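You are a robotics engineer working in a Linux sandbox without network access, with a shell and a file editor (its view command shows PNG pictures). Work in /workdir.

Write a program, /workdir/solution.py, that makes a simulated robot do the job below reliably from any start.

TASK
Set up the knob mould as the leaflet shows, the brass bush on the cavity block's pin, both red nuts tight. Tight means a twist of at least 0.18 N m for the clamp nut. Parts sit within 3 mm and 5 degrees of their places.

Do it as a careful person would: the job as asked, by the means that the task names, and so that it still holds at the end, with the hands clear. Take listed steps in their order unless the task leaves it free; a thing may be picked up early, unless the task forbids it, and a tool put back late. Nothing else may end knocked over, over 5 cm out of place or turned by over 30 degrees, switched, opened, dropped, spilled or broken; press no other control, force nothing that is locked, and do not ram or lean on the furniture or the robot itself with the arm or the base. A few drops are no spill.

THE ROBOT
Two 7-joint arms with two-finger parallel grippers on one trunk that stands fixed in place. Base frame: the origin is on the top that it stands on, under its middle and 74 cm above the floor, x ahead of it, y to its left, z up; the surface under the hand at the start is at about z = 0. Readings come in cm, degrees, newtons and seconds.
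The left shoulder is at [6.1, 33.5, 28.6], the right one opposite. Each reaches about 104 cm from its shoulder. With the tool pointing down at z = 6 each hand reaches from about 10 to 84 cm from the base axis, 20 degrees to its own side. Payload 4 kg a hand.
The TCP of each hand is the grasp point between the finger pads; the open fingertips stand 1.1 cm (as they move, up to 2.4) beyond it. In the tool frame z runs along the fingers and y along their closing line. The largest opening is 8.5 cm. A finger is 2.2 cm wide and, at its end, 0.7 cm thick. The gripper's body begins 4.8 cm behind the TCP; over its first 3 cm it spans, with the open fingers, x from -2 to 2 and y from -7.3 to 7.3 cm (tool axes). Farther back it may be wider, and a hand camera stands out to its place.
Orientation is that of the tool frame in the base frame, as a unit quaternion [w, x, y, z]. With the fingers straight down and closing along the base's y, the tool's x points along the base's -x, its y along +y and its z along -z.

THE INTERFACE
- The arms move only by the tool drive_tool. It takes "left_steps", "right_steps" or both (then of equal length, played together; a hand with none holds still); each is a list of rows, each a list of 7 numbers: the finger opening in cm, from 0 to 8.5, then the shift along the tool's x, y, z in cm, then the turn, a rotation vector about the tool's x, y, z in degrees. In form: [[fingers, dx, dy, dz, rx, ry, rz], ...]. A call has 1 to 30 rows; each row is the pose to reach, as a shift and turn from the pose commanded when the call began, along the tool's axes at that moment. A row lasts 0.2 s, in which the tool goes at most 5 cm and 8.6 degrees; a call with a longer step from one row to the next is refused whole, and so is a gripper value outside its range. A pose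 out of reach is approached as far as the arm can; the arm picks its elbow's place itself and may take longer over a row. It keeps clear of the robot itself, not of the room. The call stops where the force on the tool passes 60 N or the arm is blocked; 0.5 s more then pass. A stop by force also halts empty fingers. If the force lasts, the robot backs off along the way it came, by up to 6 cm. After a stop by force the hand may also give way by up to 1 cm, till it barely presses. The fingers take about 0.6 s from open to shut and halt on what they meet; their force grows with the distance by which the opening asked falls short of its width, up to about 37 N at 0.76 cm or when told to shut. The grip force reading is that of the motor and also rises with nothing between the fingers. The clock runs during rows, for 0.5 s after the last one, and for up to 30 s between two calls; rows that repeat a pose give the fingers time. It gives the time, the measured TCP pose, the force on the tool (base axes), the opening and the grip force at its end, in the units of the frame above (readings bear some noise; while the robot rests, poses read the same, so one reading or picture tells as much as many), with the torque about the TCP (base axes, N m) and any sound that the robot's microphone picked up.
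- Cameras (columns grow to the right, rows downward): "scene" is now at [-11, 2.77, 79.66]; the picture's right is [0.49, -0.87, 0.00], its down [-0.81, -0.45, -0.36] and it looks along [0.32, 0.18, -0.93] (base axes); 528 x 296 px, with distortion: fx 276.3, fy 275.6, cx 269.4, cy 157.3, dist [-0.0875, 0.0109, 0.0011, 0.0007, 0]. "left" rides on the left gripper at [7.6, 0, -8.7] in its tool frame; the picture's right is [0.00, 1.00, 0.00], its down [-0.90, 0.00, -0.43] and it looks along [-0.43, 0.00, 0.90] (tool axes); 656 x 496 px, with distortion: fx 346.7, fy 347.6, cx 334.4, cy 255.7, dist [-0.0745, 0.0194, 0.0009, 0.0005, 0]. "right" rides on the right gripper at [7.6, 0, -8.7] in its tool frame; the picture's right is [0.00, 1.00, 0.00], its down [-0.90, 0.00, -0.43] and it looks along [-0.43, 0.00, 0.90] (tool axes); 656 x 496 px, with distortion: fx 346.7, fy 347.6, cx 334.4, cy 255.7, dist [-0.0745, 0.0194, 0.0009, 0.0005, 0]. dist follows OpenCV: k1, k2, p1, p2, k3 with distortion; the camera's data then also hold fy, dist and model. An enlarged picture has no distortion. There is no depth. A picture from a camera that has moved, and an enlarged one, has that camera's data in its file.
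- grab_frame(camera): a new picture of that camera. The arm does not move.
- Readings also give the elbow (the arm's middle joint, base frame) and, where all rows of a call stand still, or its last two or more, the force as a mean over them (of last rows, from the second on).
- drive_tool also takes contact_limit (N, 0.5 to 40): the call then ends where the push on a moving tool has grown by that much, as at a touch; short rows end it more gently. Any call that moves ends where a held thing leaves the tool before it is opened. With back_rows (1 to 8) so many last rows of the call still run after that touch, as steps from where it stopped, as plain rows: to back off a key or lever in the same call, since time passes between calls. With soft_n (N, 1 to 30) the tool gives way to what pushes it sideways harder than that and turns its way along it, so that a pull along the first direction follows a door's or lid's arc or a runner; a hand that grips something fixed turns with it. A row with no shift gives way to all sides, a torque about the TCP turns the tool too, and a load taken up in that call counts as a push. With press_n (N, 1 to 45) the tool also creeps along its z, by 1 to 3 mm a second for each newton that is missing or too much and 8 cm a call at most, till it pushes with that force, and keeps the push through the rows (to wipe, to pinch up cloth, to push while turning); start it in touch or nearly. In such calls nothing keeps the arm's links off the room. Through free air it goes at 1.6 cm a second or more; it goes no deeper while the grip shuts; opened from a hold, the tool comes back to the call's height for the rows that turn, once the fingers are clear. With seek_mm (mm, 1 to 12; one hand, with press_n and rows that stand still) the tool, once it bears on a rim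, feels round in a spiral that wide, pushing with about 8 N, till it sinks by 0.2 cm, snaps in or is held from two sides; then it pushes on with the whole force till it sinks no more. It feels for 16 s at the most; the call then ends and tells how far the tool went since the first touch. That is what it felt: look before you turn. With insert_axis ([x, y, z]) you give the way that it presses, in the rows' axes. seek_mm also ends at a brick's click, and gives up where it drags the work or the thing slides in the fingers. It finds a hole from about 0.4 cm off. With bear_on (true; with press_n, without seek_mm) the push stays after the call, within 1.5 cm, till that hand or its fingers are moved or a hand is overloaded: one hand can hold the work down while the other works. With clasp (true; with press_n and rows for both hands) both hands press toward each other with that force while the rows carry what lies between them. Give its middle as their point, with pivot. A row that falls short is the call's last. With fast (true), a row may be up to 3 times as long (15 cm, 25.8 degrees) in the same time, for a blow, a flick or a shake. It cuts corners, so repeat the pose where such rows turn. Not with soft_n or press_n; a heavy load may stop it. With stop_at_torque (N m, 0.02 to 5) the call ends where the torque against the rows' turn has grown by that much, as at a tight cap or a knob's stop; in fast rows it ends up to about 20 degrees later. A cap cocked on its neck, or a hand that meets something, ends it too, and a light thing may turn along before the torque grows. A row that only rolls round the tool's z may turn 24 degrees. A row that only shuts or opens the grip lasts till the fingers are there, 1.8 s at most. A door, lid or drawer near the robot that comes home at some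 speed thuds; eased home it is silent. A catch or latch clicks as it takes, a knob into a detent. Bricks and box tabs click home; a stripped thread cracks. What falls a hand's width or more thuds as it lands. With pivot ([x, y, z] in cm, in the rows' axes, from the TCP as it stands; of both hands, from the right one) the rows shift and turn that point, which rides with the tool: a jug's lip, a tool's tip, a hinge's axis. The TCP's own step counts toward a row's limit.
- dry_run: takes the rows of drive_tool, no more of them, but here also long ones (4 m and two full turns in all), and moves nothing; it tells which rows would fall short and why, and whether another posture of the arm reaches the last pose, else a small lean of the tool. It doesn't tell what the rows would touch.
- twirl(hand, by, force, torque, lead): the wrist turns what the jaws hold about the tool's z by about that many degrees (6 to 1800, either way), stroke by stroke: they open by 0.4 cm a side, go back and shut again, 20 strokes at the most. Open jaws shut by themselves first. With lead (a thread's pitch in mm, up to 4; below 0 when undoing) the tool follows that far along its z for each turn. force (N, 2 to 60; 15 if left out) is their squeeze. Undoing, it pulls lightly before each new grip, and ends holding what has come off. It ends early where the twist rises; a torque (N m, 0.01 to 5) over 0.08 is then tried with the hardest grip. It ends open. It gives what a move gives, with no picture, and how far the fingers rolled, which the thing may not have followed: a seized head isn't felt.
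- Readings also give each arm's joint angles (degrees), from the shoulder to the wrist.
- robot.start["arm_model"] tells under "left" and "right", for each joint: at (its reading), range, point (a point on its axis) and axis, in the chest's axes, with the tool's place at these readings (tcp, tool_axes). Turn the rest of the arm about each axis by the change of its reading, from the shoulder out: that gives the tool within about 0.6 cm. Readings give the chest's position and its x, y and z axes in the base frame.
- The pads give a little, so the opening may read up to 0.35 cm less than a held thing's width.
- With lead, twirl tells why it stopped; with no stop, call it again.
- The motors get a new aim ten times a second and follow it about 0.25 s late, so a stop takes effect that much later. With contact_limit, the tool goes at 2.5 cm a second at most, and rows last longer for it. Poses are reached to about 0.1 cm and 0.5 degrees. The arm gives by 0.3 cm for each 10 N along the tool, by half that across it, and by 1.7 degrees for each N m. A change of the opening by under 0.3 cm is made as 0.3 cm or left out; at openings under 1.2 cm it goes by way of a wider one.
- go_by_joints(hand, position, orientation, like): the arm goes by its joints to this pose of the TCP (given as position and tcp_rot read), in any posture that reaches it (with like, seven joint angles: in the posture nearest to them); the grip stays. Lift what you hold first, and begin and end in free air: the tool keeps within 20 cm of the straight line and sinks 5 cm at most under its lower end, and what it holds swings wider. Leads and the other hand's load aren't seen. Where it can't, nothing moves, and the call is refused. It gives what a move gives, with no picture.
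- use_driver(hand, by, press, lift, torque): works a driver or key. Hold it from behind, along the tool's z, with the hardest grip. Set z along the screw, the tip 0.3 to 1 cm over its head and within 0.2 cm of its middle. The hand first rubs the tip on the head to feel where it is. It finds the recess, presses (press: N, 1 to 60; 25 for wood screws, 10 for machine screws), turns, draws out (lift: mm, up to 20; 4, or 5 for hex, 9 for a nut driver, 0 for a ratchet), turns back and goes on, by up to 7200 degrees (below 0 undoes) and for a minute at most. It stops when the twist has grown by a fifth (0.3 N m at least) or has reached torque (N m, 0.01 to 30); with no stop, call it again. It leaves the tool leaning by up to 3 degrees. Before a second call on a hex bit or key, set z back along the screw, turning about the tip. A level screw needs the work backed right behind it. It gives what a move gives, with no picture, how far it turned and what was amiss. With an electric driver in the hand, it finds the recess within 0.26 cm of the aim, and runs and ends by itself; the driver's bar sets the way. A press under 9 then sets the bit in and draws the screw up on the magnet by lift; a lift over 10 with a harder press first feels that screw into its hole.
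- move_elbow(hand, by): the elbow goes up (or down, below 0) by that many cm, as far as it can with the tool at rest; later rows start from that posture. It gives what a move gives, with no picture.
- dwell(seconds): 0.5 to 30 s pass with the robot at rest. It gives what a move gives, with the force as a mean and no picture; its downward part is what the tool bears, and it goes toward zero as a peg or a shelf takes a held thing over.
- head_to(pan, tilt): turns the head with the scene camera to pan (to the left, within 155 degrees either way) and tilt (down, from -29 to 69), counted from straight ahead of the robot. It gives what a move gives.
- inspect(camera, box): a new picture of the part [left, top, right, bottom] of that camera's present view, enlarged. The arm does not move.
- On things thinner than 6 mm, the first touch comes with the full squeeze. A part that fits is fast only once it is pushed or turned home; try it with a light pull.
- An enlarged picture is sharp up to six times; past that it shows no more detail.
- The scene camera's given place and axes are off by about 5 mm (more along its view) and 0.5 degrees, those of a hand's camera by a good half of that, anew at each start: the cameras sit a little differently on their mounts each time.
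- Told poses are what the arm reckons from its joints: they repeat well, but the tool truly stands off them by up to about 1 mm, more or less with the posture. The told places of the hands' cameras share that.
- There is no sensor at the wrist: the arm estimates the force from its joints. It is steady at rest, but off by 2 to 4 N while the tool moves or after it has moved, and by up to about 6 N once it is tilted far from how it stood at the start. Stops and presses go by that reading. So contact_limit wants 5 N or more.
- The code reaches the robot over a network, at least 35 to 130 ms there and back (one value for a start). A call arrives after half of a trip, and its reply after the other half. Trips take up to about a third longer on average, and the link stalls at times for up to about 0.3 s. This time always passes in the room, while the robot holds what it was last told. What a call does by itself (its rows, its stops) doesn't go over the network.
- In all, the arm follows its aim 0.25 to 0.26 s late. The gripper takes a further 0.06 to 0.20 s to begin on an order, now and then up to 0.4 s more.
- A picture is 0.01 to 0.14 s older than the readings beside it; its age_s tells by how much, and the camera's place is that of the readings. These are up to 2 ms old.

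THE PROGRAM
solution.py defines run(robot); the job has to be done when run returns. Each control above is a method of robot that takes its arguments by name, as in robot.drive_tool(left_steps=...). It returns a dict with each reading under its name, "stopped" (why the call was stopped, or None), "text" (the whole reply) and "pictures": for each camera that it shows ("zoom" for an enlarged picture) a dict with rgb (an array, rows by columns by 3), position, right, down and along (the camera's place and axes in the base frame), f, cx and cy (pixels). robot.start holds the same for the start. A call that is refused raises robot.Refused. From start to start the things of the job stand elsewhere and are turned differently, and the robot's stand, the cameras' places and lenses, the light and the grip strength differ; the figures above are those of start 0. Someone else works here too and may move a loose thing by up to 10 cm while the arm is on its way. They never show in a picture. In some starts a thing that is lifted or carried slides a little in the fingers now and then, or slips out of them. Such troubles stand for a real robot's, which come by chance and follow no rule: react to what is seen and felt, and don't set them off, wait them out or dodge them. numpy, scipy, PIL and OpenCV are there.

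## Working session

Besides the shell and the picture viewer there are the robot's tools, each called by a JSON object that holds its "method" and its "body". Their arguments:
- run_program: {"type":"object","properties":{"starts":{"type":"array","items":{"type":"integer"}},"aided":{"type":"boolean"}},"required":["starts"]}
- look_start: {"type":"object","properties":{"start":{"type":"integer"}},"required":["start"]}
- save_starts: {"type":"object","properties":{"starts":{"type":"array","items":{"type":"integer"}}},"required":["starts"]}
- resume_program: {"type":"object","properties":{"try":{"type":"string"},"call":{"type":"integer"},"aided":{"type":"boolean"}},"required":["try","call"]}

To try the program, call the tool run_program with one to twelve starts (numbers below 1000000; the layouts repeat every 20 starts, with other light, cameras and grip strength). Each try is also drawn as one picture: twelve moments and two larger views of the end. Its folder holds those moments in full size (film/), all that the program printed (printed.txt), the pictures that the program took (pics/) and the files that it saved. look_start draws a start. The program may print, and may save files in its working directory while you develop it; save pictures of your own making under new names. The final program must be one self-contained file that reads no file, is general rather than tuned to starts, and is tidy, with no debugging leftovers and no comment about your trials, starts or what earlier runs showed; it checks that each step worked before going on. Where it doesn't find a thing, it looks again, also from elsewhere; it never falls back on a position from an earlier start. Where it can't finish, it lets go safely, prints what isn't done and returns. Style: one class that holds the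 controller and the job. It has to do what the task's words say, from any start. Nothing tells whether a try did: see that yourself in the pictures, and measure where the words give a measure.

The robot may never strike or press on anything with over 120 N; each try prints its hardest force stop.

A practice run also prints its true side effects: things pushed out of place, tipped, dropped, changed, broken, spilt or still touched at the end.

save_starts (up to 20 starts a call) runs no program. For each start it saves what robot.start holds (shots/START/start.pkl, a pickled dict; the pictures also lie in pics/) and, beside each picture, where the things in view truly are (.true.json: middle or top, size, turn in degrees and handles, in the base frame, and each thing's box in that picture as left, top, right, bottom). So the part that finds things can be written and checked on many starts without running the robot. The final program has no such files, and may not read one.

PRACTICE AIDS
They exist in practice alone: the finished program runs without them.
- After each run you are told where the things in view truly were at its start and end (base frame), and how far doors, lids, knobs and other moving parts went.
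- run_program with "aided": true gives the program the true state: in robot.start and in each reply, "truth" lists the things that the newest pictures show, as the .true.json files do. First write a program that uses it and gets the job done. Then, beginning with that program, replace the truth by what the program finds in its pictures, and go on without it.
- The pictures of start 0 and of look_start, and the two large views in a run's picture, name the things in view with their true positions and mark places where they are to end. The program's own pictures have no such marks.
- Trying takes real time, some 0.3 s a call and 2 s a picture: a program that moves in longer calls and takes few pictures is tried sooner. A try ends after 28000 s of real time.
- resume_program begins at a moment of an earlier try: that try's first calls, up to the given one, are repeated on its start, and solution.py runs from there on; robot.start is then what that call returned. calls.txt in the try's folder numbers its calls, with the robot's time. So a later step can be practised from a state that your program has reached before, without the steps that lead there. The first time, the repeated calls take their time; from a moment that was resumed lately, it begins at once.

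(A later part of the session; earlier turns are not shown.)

{"method": "run_program", "body": {"starts": [0,4,8,10,13,14,19,2], "aided": true}}

```text
start 0: the program ran to its end; ended at 630 s after 562 calls; force stops 0; side effects: none; picture: runs/018_start0/film.png
truly, at the start (base frame, cm): mould bolster middle [25.0, 16.0, 4.6], turned -178.0 degrees; cavity block middle [15.2, -8.7, 2.1], turned -135.0 degrees; brass bush middle [15.3, 10.1, 0.8], turned -88.0 degrees; upper mould half middle [34.0, 27.9, 2.6], turned -18.0 degrees; sprue bush middle [30.8, -18.0, 2.2], turned -85.0 degrees; clamp nut middle [40.6, -0.2, 1.9], turned 144.0 degrees; clamp nut middle [36.8, 17.3, 1.9], turned -71.0 degrees; leaflet middle [57.7, 4.8, 13.3], turned -88.0 degrees; mould kit board middle [31.2, 8.3, 1.2], turned -91.0 degrees
truly, at the end (base frame, cm): mould bolster middle [25.0, 16.0, 4.6], turned -178.0 degrees; guide pin middle [28.3, 17.9, 4.2], turned 163.0 degrees; guide pin middle [21.7, 14.2, 4.2], turned 111.0 degrees; cavity block middle [25.1, 16.0, 3.7], turned -119.0 degrees; brass bush middle [23.6, 23.8, 2.0], turned 10.0 degrees; upper mould half middle [34.0, 27.9, 2.6], turned -18.0 degrees; sprue bush middle [30.8, -18.0, 2.2], turned -85.0 degrees; clamp nut middle [40.6, -0.1, 1.9], turned 144.0 degrees; clamp nut middle [36.8, 17.3, 1.9], turned -71.0 degrees; microfibre cloth middle [30.8, -36.3, 2.0], its own corners [[29.7, -34.8, 0.1], [25.3, -43.2, 0.1], [38.1, -37.6, 0.1], [37.3, -25.9, 0.1]], 22% lying open
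Setback: the fingers have no room at the brass bush.
Setback: the right arm was stopped: stopped in row 1 (right hand): the held thing left the tool; the commanded
Setback: the fingers have no room at the brass bush.
Setback: the fingers have no room at the brass bush.
Setback: the fingers have no room at the brass bush.
Setback: the fingers have no room at the brass bush.
Setback: the fingers have no room at the brass bush.
Setback: the fingers have no room at the brass bush.
Setback: the fingers have no room at the brass bush.
Setback: the fingers have no room at the brass bush.
Setback: the fingers have no room at the brass bush.
Setback: the fingers have no room at the brass bush.
Setback: the fingers have no room at the brass bush.
Setback: the fingers have no room at the brass bush.
Not done: brass bush, upper half, sprue bush, clamp nut, clamp nut.
calls 562 pics 224 cpu 118

start 4: the program ran to its end; ended at 986 s after 796 calls; force stops 1, the hardest at 70 N; side effects: none; picture: runs/018_start4/film.png
truly, at the start (base frame, cm): mould bolster middle [23.8, 9.8, 4.6], turned -88.0 degrees; cavity block middle [15.2, 9.2, 2.3], turned 96.0 degrees; upper mould half middle [34.9, 35.1, 2.6], turned -175.0 degrees; sprue bush middle [26.4, -17.1, 2.2], turned 41.0 degrees; clamp nut middle [28.8, -1.6, 1.9], turned 20.0 degrees; clamp nut middle [40.8, 17.5, 1.9], turned 10.0 degrees; leaflet middle [57.2, 7.5, 13.3], turned -89.0 degrees; mould kit board middle [30.3, 10.0, 1.2], turned -88.0 degrees; microfibre cloth middle [30.8, -41.3, 2.0], its own corners [[29.7, -39.8, 0.1], [25.3, -48.2, 0.1], [38.0, -42.7, 0.1], [37.3, -31.0, 0.1]], 22% lying open
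truly, at the end (base frame, cm): mould bolster middle [23.8, 9.8, 4.6], turned -88.0 degrees; cavity block middle [23.9, 9.7, 4.2], turned 22.0 degrees; upper mould half middle [34.9, 35.1, 2.6], turned -175.0 degrees; sprue bush middle [26.4, -17.1, 2.2], turned 41.0 degrees; clamp nut middle [28.8, -1.6, 1.9], turned 20.0 degrees; clamp nut middle [40.8, 17.5, 1.9], turned 10.0 degrees; microfibre cloth middle [30.8, -41.3, 2.0], its own corners [[29.7, -39.8, 0.1], [25.3, -48.2, 0.1], [38.0, -42.7, 0.1], [37.3, -31.0, 0.1]], 22% lying open
Setback: the cavity block is not in its seat.
Setback: the cavity block is not where it was seen.
Setback: the cavity block is not where it was seen.
Setback: the cavity block is not where it was seen.
Setback: the cavity block is not where it was seen.
Setback: the cavity block looks different each time.
Setback: the cavity block is not where it was seen.
Setback: the cavity block is not where it was seen.
Setback: the right arm was stopped: stopped in row 1 (right hand): the force on the tool passed its limit at 7
Setback: the cavity block is not where it was seen.
Setback: the cavity block is not where it was seen.
Setback: the cavity block is not where it was seen.
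Setback: the cavity block is not where it was seen.
Setback: the cavity block is not where it was seen.
Not done: cavity block, brass bush, upper half, sprue bush, clamp nut, clamp nut.
calls 796 pics 264 cpu 143

start 8: the program ran to its end; ended at 718 s after 340 calls; force stops 0; side effects: none; picture: runs/018_start8/film.png
truly, at the start (base frame, cm): mould bolster middle [28.7, -0.3, 4.6], turned -91.0 degrees; cavity block middle [22.9, -11.9, 2.7], turned -96.0 degrees; upper mould half middle [42.8, 13.9, 2.6], turned 12.0 degrees; sprue bush middle [24.1, -30.2, 2.2], turned 9.0 degrees; clamp nut middle [38.5, 25.9, 1.9], turned -46.0 degrees; clamp nut middle [32.2, 13.5, 1.9], turned -8.0 degrees; leaflet middle [62.3, -2.2, 13.3], turned -91.0 degrees; mould kit board middle [35.2, -0.4, 1.2], turned -91.0 degrees; microfibre cloth middle [35.8, -46.3, 2.0], its own corners [[34.6, -44.8, 0.1], [30.3, -53.2, 0.1], [43.0, -47.7, 0.1], [42.3, -36.0, 0.1]], 22% lying open
truly, at the end (base frame, cm): mould bolster middle [28.7, -0.4, 4.6], turned -91.0 degrees; guide pin middle [30.4, -3.8, 4.2], turned 40.0 degrees; guide pin middle [27.1, 3.1, 4.2], turned 99.0 degrees; cavity block middle [28.7, -0.3, 3.7], turned -94.0 degrees; upper mould half middle [28.8, -0.3, 4.8], turned -91.0 degrees; sprue bush middle [28.8, -0.4, 6.4], turned -3.0 degrees; clamp nut middle [28.6, -6.0, 6.9], turned -85.0 degrees; clamp nut middle [28.8, 5.2, 6.9], turned -18.0 degrees; microfibre cloth middle [35.8, -46.3, 2.0], its own corners [[34.6, -44.8, 0.1], [30.3, -53.2, 0.1], [43.0, -47.7, 0.1], [42.3, -36.0, 0.1]], 22% lying open
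The mould is set up.
calls 340 pics 81 cpu 34

start 10: the program ran to its end; ended at 891 s after 507 calls; force stops 0; side effects: none; picture: runs/018_start10/film.png
truly, at the start (base frame, cm): mould bolster middle [14.0, -3.5, 4.2], turned 164.0 degrees; guide pin middle [21.3, 9.3, 3.2], turned -45.0 degrees; guide pin middle [12.3, 10.0, 2.0], turned 108.0 degrees; cavity block middle [23.4, -18.1, 2.7], turned -19.0 degrees; brass bush middle [18.7, -27.4, 2.0], turned 28.0 degrees; upper mould half middle [32.2, 5.0, 2.6], turned 16.0 degrees; sprue bush middle [22.9, -34.9, 2.2], turned -152.0 degrees; clamp nut middle [28.7, -10.5, 1.9], turned 14.0 degrees; clamp nut middle [36.3, -15.5, 1.9], turned 38.0 degrees; leaflet middle [58.2, 2.9, 13.3], turned -90.0 degrees; microfibre cloth middle [30.8, -51.3, 2.0], its own corners [[29.6, -49.8, 0.1], [25.3, -58.2, 0.1], [38.0, -52.7, 0.1], [37.3, -41.0, 0.1]], 22% lying open; mould kit board middle [30.3, -5.8, 1.2], turned -87.0 degrees
truly, at the end (base frame, cm): mould bolster middle [32.5, 18.3, 4.6], turned -166.0 degrees; guide pin middle [35.4, 20.7, 4.2], turned -51.0 degrees; guide pin middle [29.7, 15.8, 4.2], turned 169.0 degrees; upper mould half middle [32.6, 18.2, 4.8], turned 14.0 degrees; sprue bush middle [32.6, 18.2, 6.4], turned -90.0 degrees; clamp nut middle [27.1, 16.9, 6.9], turned -14.0 degrees; clamp nut middle [38.0, 19.6, 6.9], turned 95.0 degrees; microfibre cloth middle [30.8, -51.3, 2.0], its own corners [[29.6, -49.8, 0.1], [25.3, -58.2, 0.1], [38.0, -52.7, 0.1], [37.3, -41.0, 0.1]], 22% lying open
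Setback: the cavity block is not where it was seen.
Setback: the closed mould is not where it was seen.
The mould is set up.
calls 507 pics 133 cpu 52

start 13: the program ran to its end; ended at 134 s after 119 calls; force stops 0; side effects: none; picture: runs/018_start13/film.png
truly, at the start (base frame, cm): mould bolster middle [14.3, -16.6, 4.1], turned -1.0 degrees; cavity block middle [13.5, 5.5, 1.5], turned -58.0 degrees; upper mould half middle [28.7, 14.5, 2.6], turned -132.0 degrees; sprue bush middle [35.5, -25.6, 2.2], turned 46.0 degrees; clamp nut middle [28.2, -18.0, 1.9], turned -80.0 degrees; clamp nut middle [43.9, -13.2, 1.9], turned -168.0 degrees; leaflet middle [57.5, -10.4, 13.3], turned -90.0 degrees; microfibre cloth middle [30.8, -56.3, 2.0], its own corners [[29.6, -54.8, 0.1], [25.3, -63.2, 0.1], [38.0, -57.7, 0.1], [37.3, -46.0, 0.1]], 22% lying open; mould kit board middle [31.9, -11.9, 1.2], turned -90.0 degrees
truly, at the end (base frame, cm): guide pin middle [18.8, -31.0, 3.2], turned 166.0 degrees; cavity block middle [13.5, 5.5, 1.5], turned -58.0 degrees; upper mould half middle [28.7, 14.5, 2.6], turned -132.0 degrees; sprue bush middle [35.5, -25.6, 2.2], turned 46.0 degrees; clamp nut middle [28.2, -18.0, 1.9], turned -80.0 degrees; clamp nut middle [43.9, -13.2, 1.9], turned -168.0 degrees; mould kit board middle [31.9, -11.9, 1.2], turned -90.0 degrees; microfibre cloth middle [30.8, -56.3, 2.0], its own corners [[29.6, -54.8, 0.1], [25.3, -63.2, 0.1], [38.0, -57.7, 0.1], [37.3, -46.0, 0.1]], 22% lying open; leaflet middle [57.5, -10.4, 13.3], turned -90.0 degrees
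Setback: the left arm fell short.
Setback: the left arm fell short.
Setback: the left arm fell short.
Setback: the left arm fell short.
Setback: the left arm fell short.
Setback: the left arm fell short.
Setback: the left arm fell short.
Setback: the left arm fell short.
Setback: the left arm fell short.
Setback: the left arm fell short.
Setback: the left arm fell short.
Setback: the left arm fell short.
Setback: the left arm fell short.
Setback: the left arm fell short.
While clearing away: the left arm fell short.
Not done: guide pin, guide pin, cavity block, brass bush, upper half, sprue bush, clamp nut, clamp nut.
calls 119 pics 22 cpu 16

start 14: the program ran to its end; ended at 190 s after 179 calls; force stops 0; side effects: none; picture: runs/018_start14/film.png
truly, at the start (base frame, cm): mould bolster middle [11.2, 2.1, 4.3], turned 84.0 degrees; cavity block middle [17.2, -16.7, 2.7], turned -29.0 degrees; brass bush middle [8.9, -16.8, 0.8], turned 30.0 degrees; upper mould half middle [27.0, 15.8, 2.6], turned -119.0 degrees; sprue bush middle [27.0, -22.8, 2.2], turned 134.0 degrees; clamp nut middle [36.2, 9.9, 1.9], turned -27.0 degrees; clamp nut middle [32.5, -9.9, 1.9], turned 68.0 degrees; leaflet middle [52.3, -5.3, 13.3], turned -89.0 degrees; microfibre cloth middle [25.8, -46.3, 2.0], its own corners [[24.7, -44.8, 0.1], [20.3, -53.2, 0.1], [33.1, -47.6, 0.1], [32.3, -35.9, 0.1]], 22% lying open; mould kit board middle [25.9, 1.0, 1.2], turned -90.0 degrees
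truly, at the end (base frame, cm): mould bolster middle [11.2, 2.1, 4.3], turned 84.0 degrees; cavity block middle [17.2, -16.7, 2.7], turned -29.0 degrees; brass bush middle [8.9, -16.8, 0.8], turned 30.0 degrees; upper mould half middle [27.0, 15.8, 2.6], turned -119.0 degrees; sprue bush middle [27.0, -22.8, 2.2], turned 134.0 degrees; clamp nut middle [36.2, 9.9, 1.9], turned -27.0 degrees; clamp nut middle [32.5, -9.9, 1.9], turned 68.0 degrees; microfibre cloth middle [25.8, -46.3, 2.0], its own corners [[24.7, -44.8, 0.1], [20.3, -53.2, 0.1], [33.1, -47.6, 0.1], [32.3, -35.9, 0.1]], 22% lying open
Setback: the fingers have no room at the bolster.
Setback: the fingers have no room at the bolster.
Setback: the fingers have no room at the bolster.
Setback: the fingers have no room at the bolster.
Setback: the fingers have no room at the bolster.
Setback: the fingers have no room at the bolster.
Setback: the fingers have no room at the bolster.
Setback: the fingers have no room at the bolster.
Setback: the fingers have no room at the bolster.
Setback: the fingers have no room at the bolster.
Setback: the fingers have no room at the bolster.
Setback: the fingers have no room at the bolster.
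Setback: the fingers have no room at the bolster.
Setback: the fingers have no room at the bolster.
Not done: guide pin, guide pin, cavity block, brass bush, upper half, sprue bush, clamp nut, clamp nut.
calls 179 pics 130 cpu 119

start 19: the program ran to its end; ended at 842 s after 480 calls; force stops 0; side effects: none; picture: runs/018_start19/film.png
truly, at the start (base frame, cm): mould bolster middle [21.2, -1.8, 4.5], turned 3.0 degrees; cavity block middle [20.5, -16.1, 2.7], turned 88.0 degrees; upper mould half middle [32.6, 15.1, 2.6], turned 102.0 degrees; sprue bush middle [30.8, -33.7, 2.2], turned -129.0 degrees; clamp nut middle [36.9, -0.9, 1.9], turned -80.0 degrees; clamp nut middle [27.8, -20.1, 1.9], turned 75.0 degrees; leaflet middle [58.0, -11.8, 13.3], turned -92.0 degrees; mould kit board middle [30.9, -9.0, 1.2], turned -90.0 degrees; microfibre cloth middle [30.8, -56.3, 2.0], its own corners [[29.7, -54.8, 0.1], [25.3, -63.2, 0.1], [38.1, -57.6, 0.1], [37.3, -45.9, 0.1]], 22% lying open
truly, at the end (base frame, cm): mould bolster middle [31.0, -8.9, 4.6], turned -28.0 degrees; guide pin middle [27.2, -8.8, 4.2], turned 46.0 degrees; upper mould half middle [31.0, -8.9, 4.8], turned 152.0 degrees; sprue bush middle [31.0, -8.9, 6.4], turned -95.0 degrees; clamp nut middle [26.1, -6.3, 6.9], turned -128.0 degrees; clamp nut middle [36.0, -11.5, 6.9], turned 68.0 degrees; microfibre cloth middle [30.8, -56.3, 2.0], its own corners [[29.7, -54.8, 0.1], [25.3, -63.2, 0.1], [38.1, -57.6, 0.1], [37.3, -45.9, 0.1]], 22% lying open
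Setback: the left arm was stopped: stopped in row 2 (left hand): the held thing left the tool; the commanded p
Setback: the left arm was stopped: stopped in row 3 (left hand): the held thing left the tool; the commanded p
Setback: the upper half has slipped.
Setback: the upper half is not where it was seen.
The mould is set up.
calls 480 pics 138 cpu 56

start 2: the program ran to its end; ended at 802 s after 394 calls; force stops 0; side effects: none; picture: runs/018_start2/film.png
truly, at the start (base frame, cm): mould bolster middle [24.5, -3.0, 4.6], turned 104.0 degrees; cavity block middle [24.8, -22.1, 2.7], turned 111.0 degrees; brass bush middle [30.1, -20.7, 2.0], turned 80.0 degrees; upper mould half middle [42.3, 18.5, 2.6], turned -3.0 degrees; sprue bush middle [34.8, -32.1, 2.2], turned -23.0 degrees; clamp nut middle [34.1, 5.6, 1.9], turned -72.0 degrees; clamp nut middle [48.4, 0.4, 1.9], turned 6.0 degrees; leaflet middle [62.2, -2.4, 13.3], turned -90.0 degrees; microfibre cloth middle [35.8, -51.3, 2.0], its own corners [[34.6, -49.8, 0.1], [30.3, -58.2, 0.1], [43.0, -52.7, 0.1], [42.3, -41.0, 0.1]], 22% lying open; printed pot middle [83.0, -3.2, 42.8], turned -46.0 degrees; mould kit board middle [35.9, -4.0, 1.2], turned -90.0 degrees; printed vase middle [83.0, -12.6, 45.3], turned -75.0 degrees
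truly, at the end (base frame, cm): mould bolster middle [29.9, -4.0, 4.6], turned 163.0 degrees; guide pin middle [26.2, -4.7, 4.2], turned -3.0 degrees; guide pin middle [33.7, -3.4, 4.2], turned -174.0 degrees; upper mould half middle [30.0, -4.1, 4.8], turned -17.0 degrees; sprue bush middle [30.0, -4.0, 6.4], turned -77.0 degrees; clamp nut middle [24.6, -2.4, 6.9], turned -118.0 degrees; clamp nut middle [35.3, -5.7, 6.9], turned -53.0 degrees; microfibre cloth middle [35.8, -51.3, 2.0], its own corners [[34.6, -49.8, 0.1], [30.3, -58.2, 0.1], [43.0, -52.7, 0.1], [42.3, -41.0, 0.1]], 22% lying open
Setback: the right arm was stopped: stopped in row 3 (right hand): the held thing left the tool; the commanded
The mould is set up.
calls 394 pics 100 cpu 41
```

```bash
cd /workdir; python3 dev/sumr.py 018 22
```

```text
== 018_start0
 #107 t124 l see cavity block 0.97 at [15.15 -8.72 2. ] tilt 21.3 ERR [-0.05 -0.02 -0.1 ] tilt 21
 #111 t126 l see cavity block 0.94 at [15.14 -8.68 2. ] tilt 21.3 ERR [-0.06 0.02 -0.1 ] tilt 21
 #123 t138 l load cavity block 0.58 d [ 0. -0.01 0.74] 0.7deg ERR [-0.24 -0.12 -0.18] tilt 1
 #140 t162 r see brass bush 1.00 at [15.37 10.03 0.8 ] tilt 90.1 ERR [ 0.07 -0.07 0. ] tilt 90
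 #144 t164 r see brass bush 0.69 at [16.44 9.24 1.03] tilt 67.1 ERR [ 9.54 -3.06 0.23] tilt 90
 #148 t169 r see brass bush 0.73 at [17.91 10.18 2.09] tilt 82.5 ERR [11.01 -2.12 1.29] tilt 90
 #153 t177 r see brass bush 0.73 at [18.02 9.75 0.86] tilt 94.5 ERR [11.12 -2.55 0.06] tilt 90
Setback: the fingers have no room at the brass bush.
 #172 t195 r seat brass bush 0.23 local [ 0. -0. 0.89] 0.1deg ERR [18.18 3.7 4.24] tilt 90
 #175 t198 r seat brass bush 0.09 local [ 0. -0. 0.95] 0.0deg ERR [18.17 3.72 4.3 ] tilt 90
 #179 t205 r seat brass bush 0.20 local [0. 0. 0.79] 0.1deg ERR [18.16 3.71 4.14] tilt 90
 #184 t211 r see brass bush 1.02 at [ 6.9 12.3 0.8] tilt 90.2 ERR [-0. 0. 0.] tilt 90
 #188 t213 r see brass bush 1.02 at [ 6.9 12.29 0.8 ] tilt 90.1 ERR [-0. -0.01 0. ] tilt 90
 #208 t240 r see brass bush 0.97 at [25.62 2.36 2. ] tilt 90.2 ERR [0.12 0.06 0. ] tilt 90
 #212 t242 r see brass bush 0.97 at [25.64 2.39 2. ] tilt 90.1 ERR [0.14 0.09 0. ] tilt 90
 #216 t248 r grip brass bush 1.59 45
 #246 stopped: stopped in row 1 (right hand): the held thing left the tool; the commanded pose is now the measured one
Setback: the right arm was stopped: stopped in row 1 (right hand): the held thing left the tool; the commanded pose is now the measured one.
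 #266 t296 r seat brass bush 0.25 local [ 0. -0. 0.89] 0.1deg ERR [ 1.47 -7.8 3.04] tilt 90
 #269 t299 r seat brass bush 0.07 local [0. 0. 0.97] 0.0deg ERR [ 1.48 -7.79 3.12] tilt 90
 #273 t305 r seat brass bush 0.29 local [ 0. -0. 0.78] 0.1deg ERR [ 1.47 -7.79 2.93] tilt 90
Setback: the fingers have no room at the brass bush.
== 018_start10
 #21 t35 l see bolster 0.91 at [14.26 -3.57 4.15] tilt 6.5 ERR [ 0.26 -0.07 -0.05] tilt 6
 #24 t38 l see bolster 0.86 at [14.05 -3.69 4.12] tilt 6.6 ERR [ 0.05 -0.19 -0.08] tilt 6
 #27 t42 l see bolster 0.89 at [13.84 -3.57 4.13] tilt 6.4 ERR [-0.16 -0.07 -0.07] tilt 6
 #30 t46 l see bolster 0.98 at [13.93 -3.33 4.22] tilt 6.2 ERR [-0.07 0.17 0.02] tilt 6
 #30 t46 l cal False [-0.12 0.12 0.01 -0.08 -0.09 0.13] 0.015
 #35 t53 l see bolster 0.94 at [14.04 -3.5 4.18] tilt 6.5 ERR [ 0.04 -0. -0.02] tilt 6
 #39 t55 l see bolster 0.95 at [14.05 -3.54 4.19] tilt 6.5 ERR [ 0.05 -0.04 -0.01] tilt 6
 #44 t65 l grip bolster 7.22 7
 #49 t72 l load bolster 0.31 d [0.01 0.01 0.66] 12.9deg ERR [ 0.54 0.09 -0. ] tilt 15
 #155 t183 l see cavity block 0.05 at [ 25.87 -16.12 3.86] tilt 135.6 ERR [2.87 9.08 1.16] tilt 0
Setback: the cavity block is not where it was seen.
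 #175 t203 r seat cavity block 0.16 local [-0. -0. 0.04] 0.0deg ERR [ 9.44 43.5 1.01] tilt 0
 #178 t206 r seat cavity block 0.14 local [-0. 0. -0.02] 0.1deg ERR [ 9.44 43.51 0.95] tilt 0
 #182 t211 r seat cavity block 0.19 local [ 0. -0. 0.02] 0.0deg ERR [ 9.45 43.51 0.99] tilt 0
 #271 t300 l see bolster 0.65 at [32.45 18.31 4.26] tilt 0.4 ERR [-0.05 0.01 -0.34] tilt 0
 #271 t300 l seat upper half 0.48 local [ 0.02 -0. 0.17] 0.9deg ERR [-0.15 0.01 -0.18] tilt 0
 #280 t314 l see bolster 0.62 at [32.44 18.32 4.24] tilt 0.7 ERR [-0.06 0.02 -0.36] tilt 0
 #280 t314 l seat upper half 0.47 local [0. 0. 1.07] 0.1deg ERR [-0.15 0.03 0.72] tilt 0
 #289 t326 l see bolster 0.62 at [32.48 18.29 4.37] tilt 1.0 ERR [-0.02 -0.01 -0.23] tilt 0
 #289 t326 l seat upper half 0.46 local [ 0.01 -0. 0.09] 0.3deg ERR [-0.12 -0. -0.14] tilt 0
 #302 t338 l grip sprue bush 3.0 20
 #312 t348 l in sprue bush 0.82 [1.0, 0.4, 1.9]
== 018_start13
 #23 t38 l see bolster 1.02 at [ 14.44 -16.5 3.95] tilt 5.3 ERR [ 0.14 0.1 -0.15] tilt 6
 #26 t42 l see bolster 1.01 at [ 14.3 -16.48 3.96] tilt 5.7 ERR [-0. 0.12 -0.14] tilt 6
 #29 t46 l see bolster 0.97 at [ 14.23 -16.59 3.97] tilt 6.1 ERR [-0.07 0.01 -0.13] tilt 6
 #32 t50 l see bolster 1.02 at [ 14.36 -16.64 3.96] tilt 5.6 ERR [ 0.06 -0.04 -0.14] tilt 6
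 #32 t50 l cal False [-0.13 -0.08 -0.03 -0.13 0.14 -0.03] 0.013
 #36 t54 l see bolster 1.02 at [ 14.35 -16.58 3.98] tilt 5.7 ERR [ 0.05 0.02 -0.12] tilt 6
 #40 t55 l see bolster 1.01 at [ 14.37 -16.54 3.96] tilt 5.7 ERR [ 0.07 0.06 -0.14] tilt 6
 #45 t66 l grip bolster 7.2 6
 #50 t74 l load bolster 0.81 d [-0.02 0.01 0.39] 0.6deg ERR [ 0.06 0.07 -0.08] tilt 1
Setback: the left arm fell short.
Setback: the left arm fell short.
Setback: the left arm fell short.
Setback: the left arm fell short.
Setback: the left arm fell short.
Setback: the left arm fell short.
Setback: the left arm fell short.
Setback: the left arm fell short.
Setback: the left arm fell short.
Setback: the left arm fell short.
Setback: the left arm fell short.
Setback: the left arm fell short.
Setback: the left arm fell short.
== 018_start14
 #22 t35 l see bolster 1.02 at [10.89 2.07 4.32] tilt 15.0 ERR [-0.31 -0.03 0.02] tilt 15
 #25 t37 l see bolster 1.00 at [10.91 2.07 4.32] tilt 15.0 ERR [-0.29 -0.03 0.02] tilt 15
 #29 t44 l see bolster 0.99 at [11.32 2.26 4.32] tilt 15.2 ERR [0.12 0.16 0.02] tilt 15
 #33 t52 l see bolster 1.00 at [11.31 1.91 4.24] tilt 15.1 ERR [ 0.11 -0.19 -0.06] tilt 15
 #33 t52 l cal False [ 0.04 -0.19 -0.11 0.09 0.06 -0.04] 0.005
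Setback: the fingers have no room at the bolster.
Setback: the fingers have no room at the bolster.
Setback: the fingers have no room at the bolster.
Setback: the fingers have no room at the bolster.
Setback: the fingers have no room at the bolster.
Setback: the fingers have no room at the bolster.
Setback: the fingers have no room at the bolster.
Setback: the fingers have no room at the bolster.
Setback: the fingers have no room at the bolster.
Setback: the fingers have no room at the bolster.
Setback: the fingers have no room at the bolster.
Setback: the fingers have no room at the bolster.
Setback: the fingers have no room at the bolster.
Setback: the fingers have no room at the bolster.
Not done: guide pin, guide pin, cavity block, brass bush, upper half, sprue bush, clamp nut, clamp nut.
== 018_start19
 #31 t46 l cal False [ 0.08 0.04 0.02 0.01 0.08 -0.15] 0.016
 #45 stopped: stopped in row 2 (left hand): the held thing left the tool; the commanded pose is now the measured one
Setback: the left arm was stopped: stopped in row 2 (left hand): the held thing left the tool; the commanded pose is now the measured one.
 #102 t126 r seat guide pin 0.14 local [ 0. -0. -0.11] 0.1deg
 #105 t128 r seat guide pin 0.12 local [0. 0. 1.13] 0.1deg ERR [19.18 4.09 3.27] tilt 0
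 #109 t134 r seat guide pin 0.09 local [0. 0. 1.12] 0.1deg ERR [19.15 4.06 3.26] tilt 0
 #138 t170 l grip guide pin 1.0 20
 #253 stopped: stopped in row 3 (left hand): the held thing left the tool; the commanded pose is now the measured one
Setback: the left arm was stopped: stopped in row 3 (left hand): the held thing left the tool; the commanded pose is now the measured one.
Setback: the upper half has slipped.
 #290 t303 r seat upper half 0.04 local [-0. -0. 0.1] 0.0deg ERR [ -1.42 -24.08 2.29] tilt 0
 #293 t305 r seat upper half 0.20 local [-0. 0. -0.14] 0.1deg ERR [ -1.39 -24.07 2.05] tilt 0
 #297 t311 r seat upper half 0.21 local [0. 0. 0.76] 0.1deg ERR [ -1.43 -24.04 2.95] tilt 0
 #302 t317 r see upper half 0.09 at [32.36 16.77 2.59] tilt 0.1 ERR [ 4.46 9.77 -0.01] tilt 0
Setback: the upper half is not where it was seen.
 #323 t335 l seat upper half 0.06 local [ 0. -0. -0.03] 0.1deg ERR [ 3.08 -15.93 2.16] tilt 0
 #326 t339 l seat upper half 0.20 local [-0. 0. -0.18] 0.1deg ERR [ 3.07 -15.93 2.02] tilt 0
 #330 t345 l seat upper half 0.04 local [-0. 0. -0.06] 0.1deg ERR [ 3.09 -15.92 2.14] tilt 0
 #360 t375 l see bolster 0.74 at [30.98 -8.94 4.59] tilt 0.3 ERR [-0.02 -0.04 -0.01] tilt 0
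 #373 t386 l grip sprue bush 3.0 20
 #390 t401 l seat sprue bush 0.86 local [ 0. -0.01 0.25] 0.6deg ERR [-0.02 -0.03 -0.01] tilt 0
== 018_start2
 #30 t49 l cal False [ 0.12 -0.07 -0.03 0.04 0.02 -0. ] 0.008
 #210 t242 l see bolster 0.71 at [29.91 -3.91 3.88] tilt 1.9 ERR [ 0.01 0.09 -0.72] tilt 0
 #210 t242 l seat upper half 0.69 local [ 0.01 -0.01 0.6 ] 0.6deg ERR [-0.1 0.06 -0.12] tilt 0
 #219 t256 l see bolster 0.73 at [29.73 -3.9 3.33] tilt 0.5 ERR [-0.17 0.1 -1.27] tilt 0
 #219 t256 l seat upper half 0.34 local [0. 0. 0.92] 0.1deg ERR [-0.28 0.19 -0.36] tilt 0
 #222 t259 l see bolster 0.55 at [29.92 -4.07 4.61] tilt 0.5 ERR [ 0.02 -0.07 0.01] tilt 0
 #253 stopped: stopped in row 3 (right hand): the held thing left the tool; the commanded pose is now the measured one
Setback: the right arm was stopped: stopped in row 3 (right hand): the held thing left the tool; the commanded pose is now the measured one.
 #271 t311 l seat sprue bush 0.16 local [ 0. -0. -0.19] 0.1deg ERR [-5.4 27.98 3.95] tilt 0
 #274 t315 l seat sprue bush 0.19 local [ 0. -0. -0.27] 0.1deg ERR [-5.45 28.09 3.88] tilt 0
 #278 t321 l seat sprue bush 0.19 local [-0. -0. -0.22] 0.1deg ERR [-5.41 28.02 3.93] tilt 0
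== 018_start4
 #106 t119 r see cavity block 1.00 at [15.36 9.17 2.27] tilt 34.9 ERR [ 0.16 -0.03 -0.03] tilt 35
 #110 t121 r see cavity block 1.00 at [15.33 9.14 2.27] tilt 34.9 ERR [ 0.13 -0.06 -0.03] tilt 35
 #114 t127 r grip cavity block 3.95 16
 #124 t137 r in cavity block 1.05 [0.2, 0.3, -0.9]
 #132 t148 r seat cavity block 0.29 local [-0. -0. 1.26] 0.1deg ERR [-0.08 0.11 0.72] tilt 14
 #136 t155 r seat cavity block 0.33 local [-0. -0. 0.57] 0.1deg ERR [-0.12 0.15 0.04] tilt 14
 #140 t161 r seat cavity block 0.29 local [0. 0. 1.53] 0.1deg ERR [-0.09 0.11 1. ] tilt 14
Setback: the cavity block is not in its seat.
 #159 t176 l seat cavity block 0.22 local [-0. 0. 1.25] 0.1deg ERR [-0.12 0.17 0.72] tilt 14
 #162 t181 l seat cavity block 0.19 local [ 0. -0. 1.5] 0.1deg ERR [-0.14 0.13 0.97] tilt 14
 #166 t187 l seat cavity block 0.19 local [-0. 0. 1.43] 0.1deg ERR [-0.1 0.15 0.9 ] tilt 14
 #176 t200 r see cavity block 0.71 at [ 28.84 -44.45 2.08] tilt 122.2 ERR [ 4.94 -54.15 -2.12] tilt 14
 #180 t203 r see cavity block 0.83 at [ 25.76 -39.47 1.6 ] tilt 151.5 ERR [ 1.86 -49.17 -2.6 ] tilt 14
 #184 t206 r see cavity block 0.43 at [ 25.83 -40.62 2.58] tilt 122.4 ERR [ 1.93 -50.32 -1.62] tilt 14
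Setback: the cavity block is not where it was seen.
 #203 t223 l seat cavity block 0.21 local [-0. -0. 1.25] 0.1deg ERR [-0.11 0.15 0.72] tilt 14
 #206 t227 l seat cavity block 0.20 local [ 0. -0. 1.56] 0.1deg ERR [-0.13 0.12 1.03] tilt 14
 #210 t233 l seat cavity block 0.19 local [ 0. -0. 1.24] 0.0deg ERR [-0.12 0.15 0.71] tilt 14
 #217 t241 r search [ 27. -46. 2.] []
 #220 t243 r search [ 26. -54. 0.] [('cavity block', array([ 15.3, -60. , 2. ]), 90, 0.67)]
 #225 t250 r see cavity block 0.71 at [ 15.24 -60.87 2. ] tilt 90.3 ERR [ -8.66 -70.57 -2.2 ] tilt 14
 #230 t257 r see cavity block 0.78 at [ 17.34 -60.79 1.59] tilt 152.6 ERR [ -6.56 -70.49 -2.61] tilt 14
== 018_start8
 #193 t201 l see bolster 0.71 at [28.85 -0.12 3.3 ] tilt 0.7 ERR [ 0.15 0.18 -1.3 ] tilt 0
 #193 t201 l seat upper half 0.52 local [-0. 0. 1.01] 0.3deg ERR [ 0.15 0.26 -0.3 ] tilt 0
 #202 t214 l see bolster 0.63 at [28.89 -0.14 3.36] tilt 0.6 ERR [ 0.19 0.26 -1.24] tilt 0
 #202 t214 l seat upper half 0.46 local [-0. 0. 0.97] 0.3deg ERR [ 0.2 0.25 -0.28] tilt 0
 #211 t228 l see bolster 0.63 at [28.85 -0.24 4.57] tilt 0.6 ERR [ 0.15 0.16 -0.03] tilt 0
 #211 t228 l seat upper half 0.55 local [-0.01 -0.01 0. ] 0.7deg ERR [ 0.15 0.16 -0.02] tilt 0
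 #224 t239 l grip sprue bush 2.94 20
 #234 t247 l in sprue bush 0.7 [0.6, 1.4, -0.2]
 #242 t253 l in sprue bush 0.75 [0.0, 1.8, -0.8]
 #243 stopped: stopped in row 20 (left hand): it sank and bears again, or is held from two sides; the commanded pose is now the measured one
 #244 t268 l seek sprue bush 0.42 None
 #250 t272 l seat sprue bush 0.94 local [0. 0.02 0.35] 1.0deg ERR [ 0.14 -0.06 0.07] tilt 1
```

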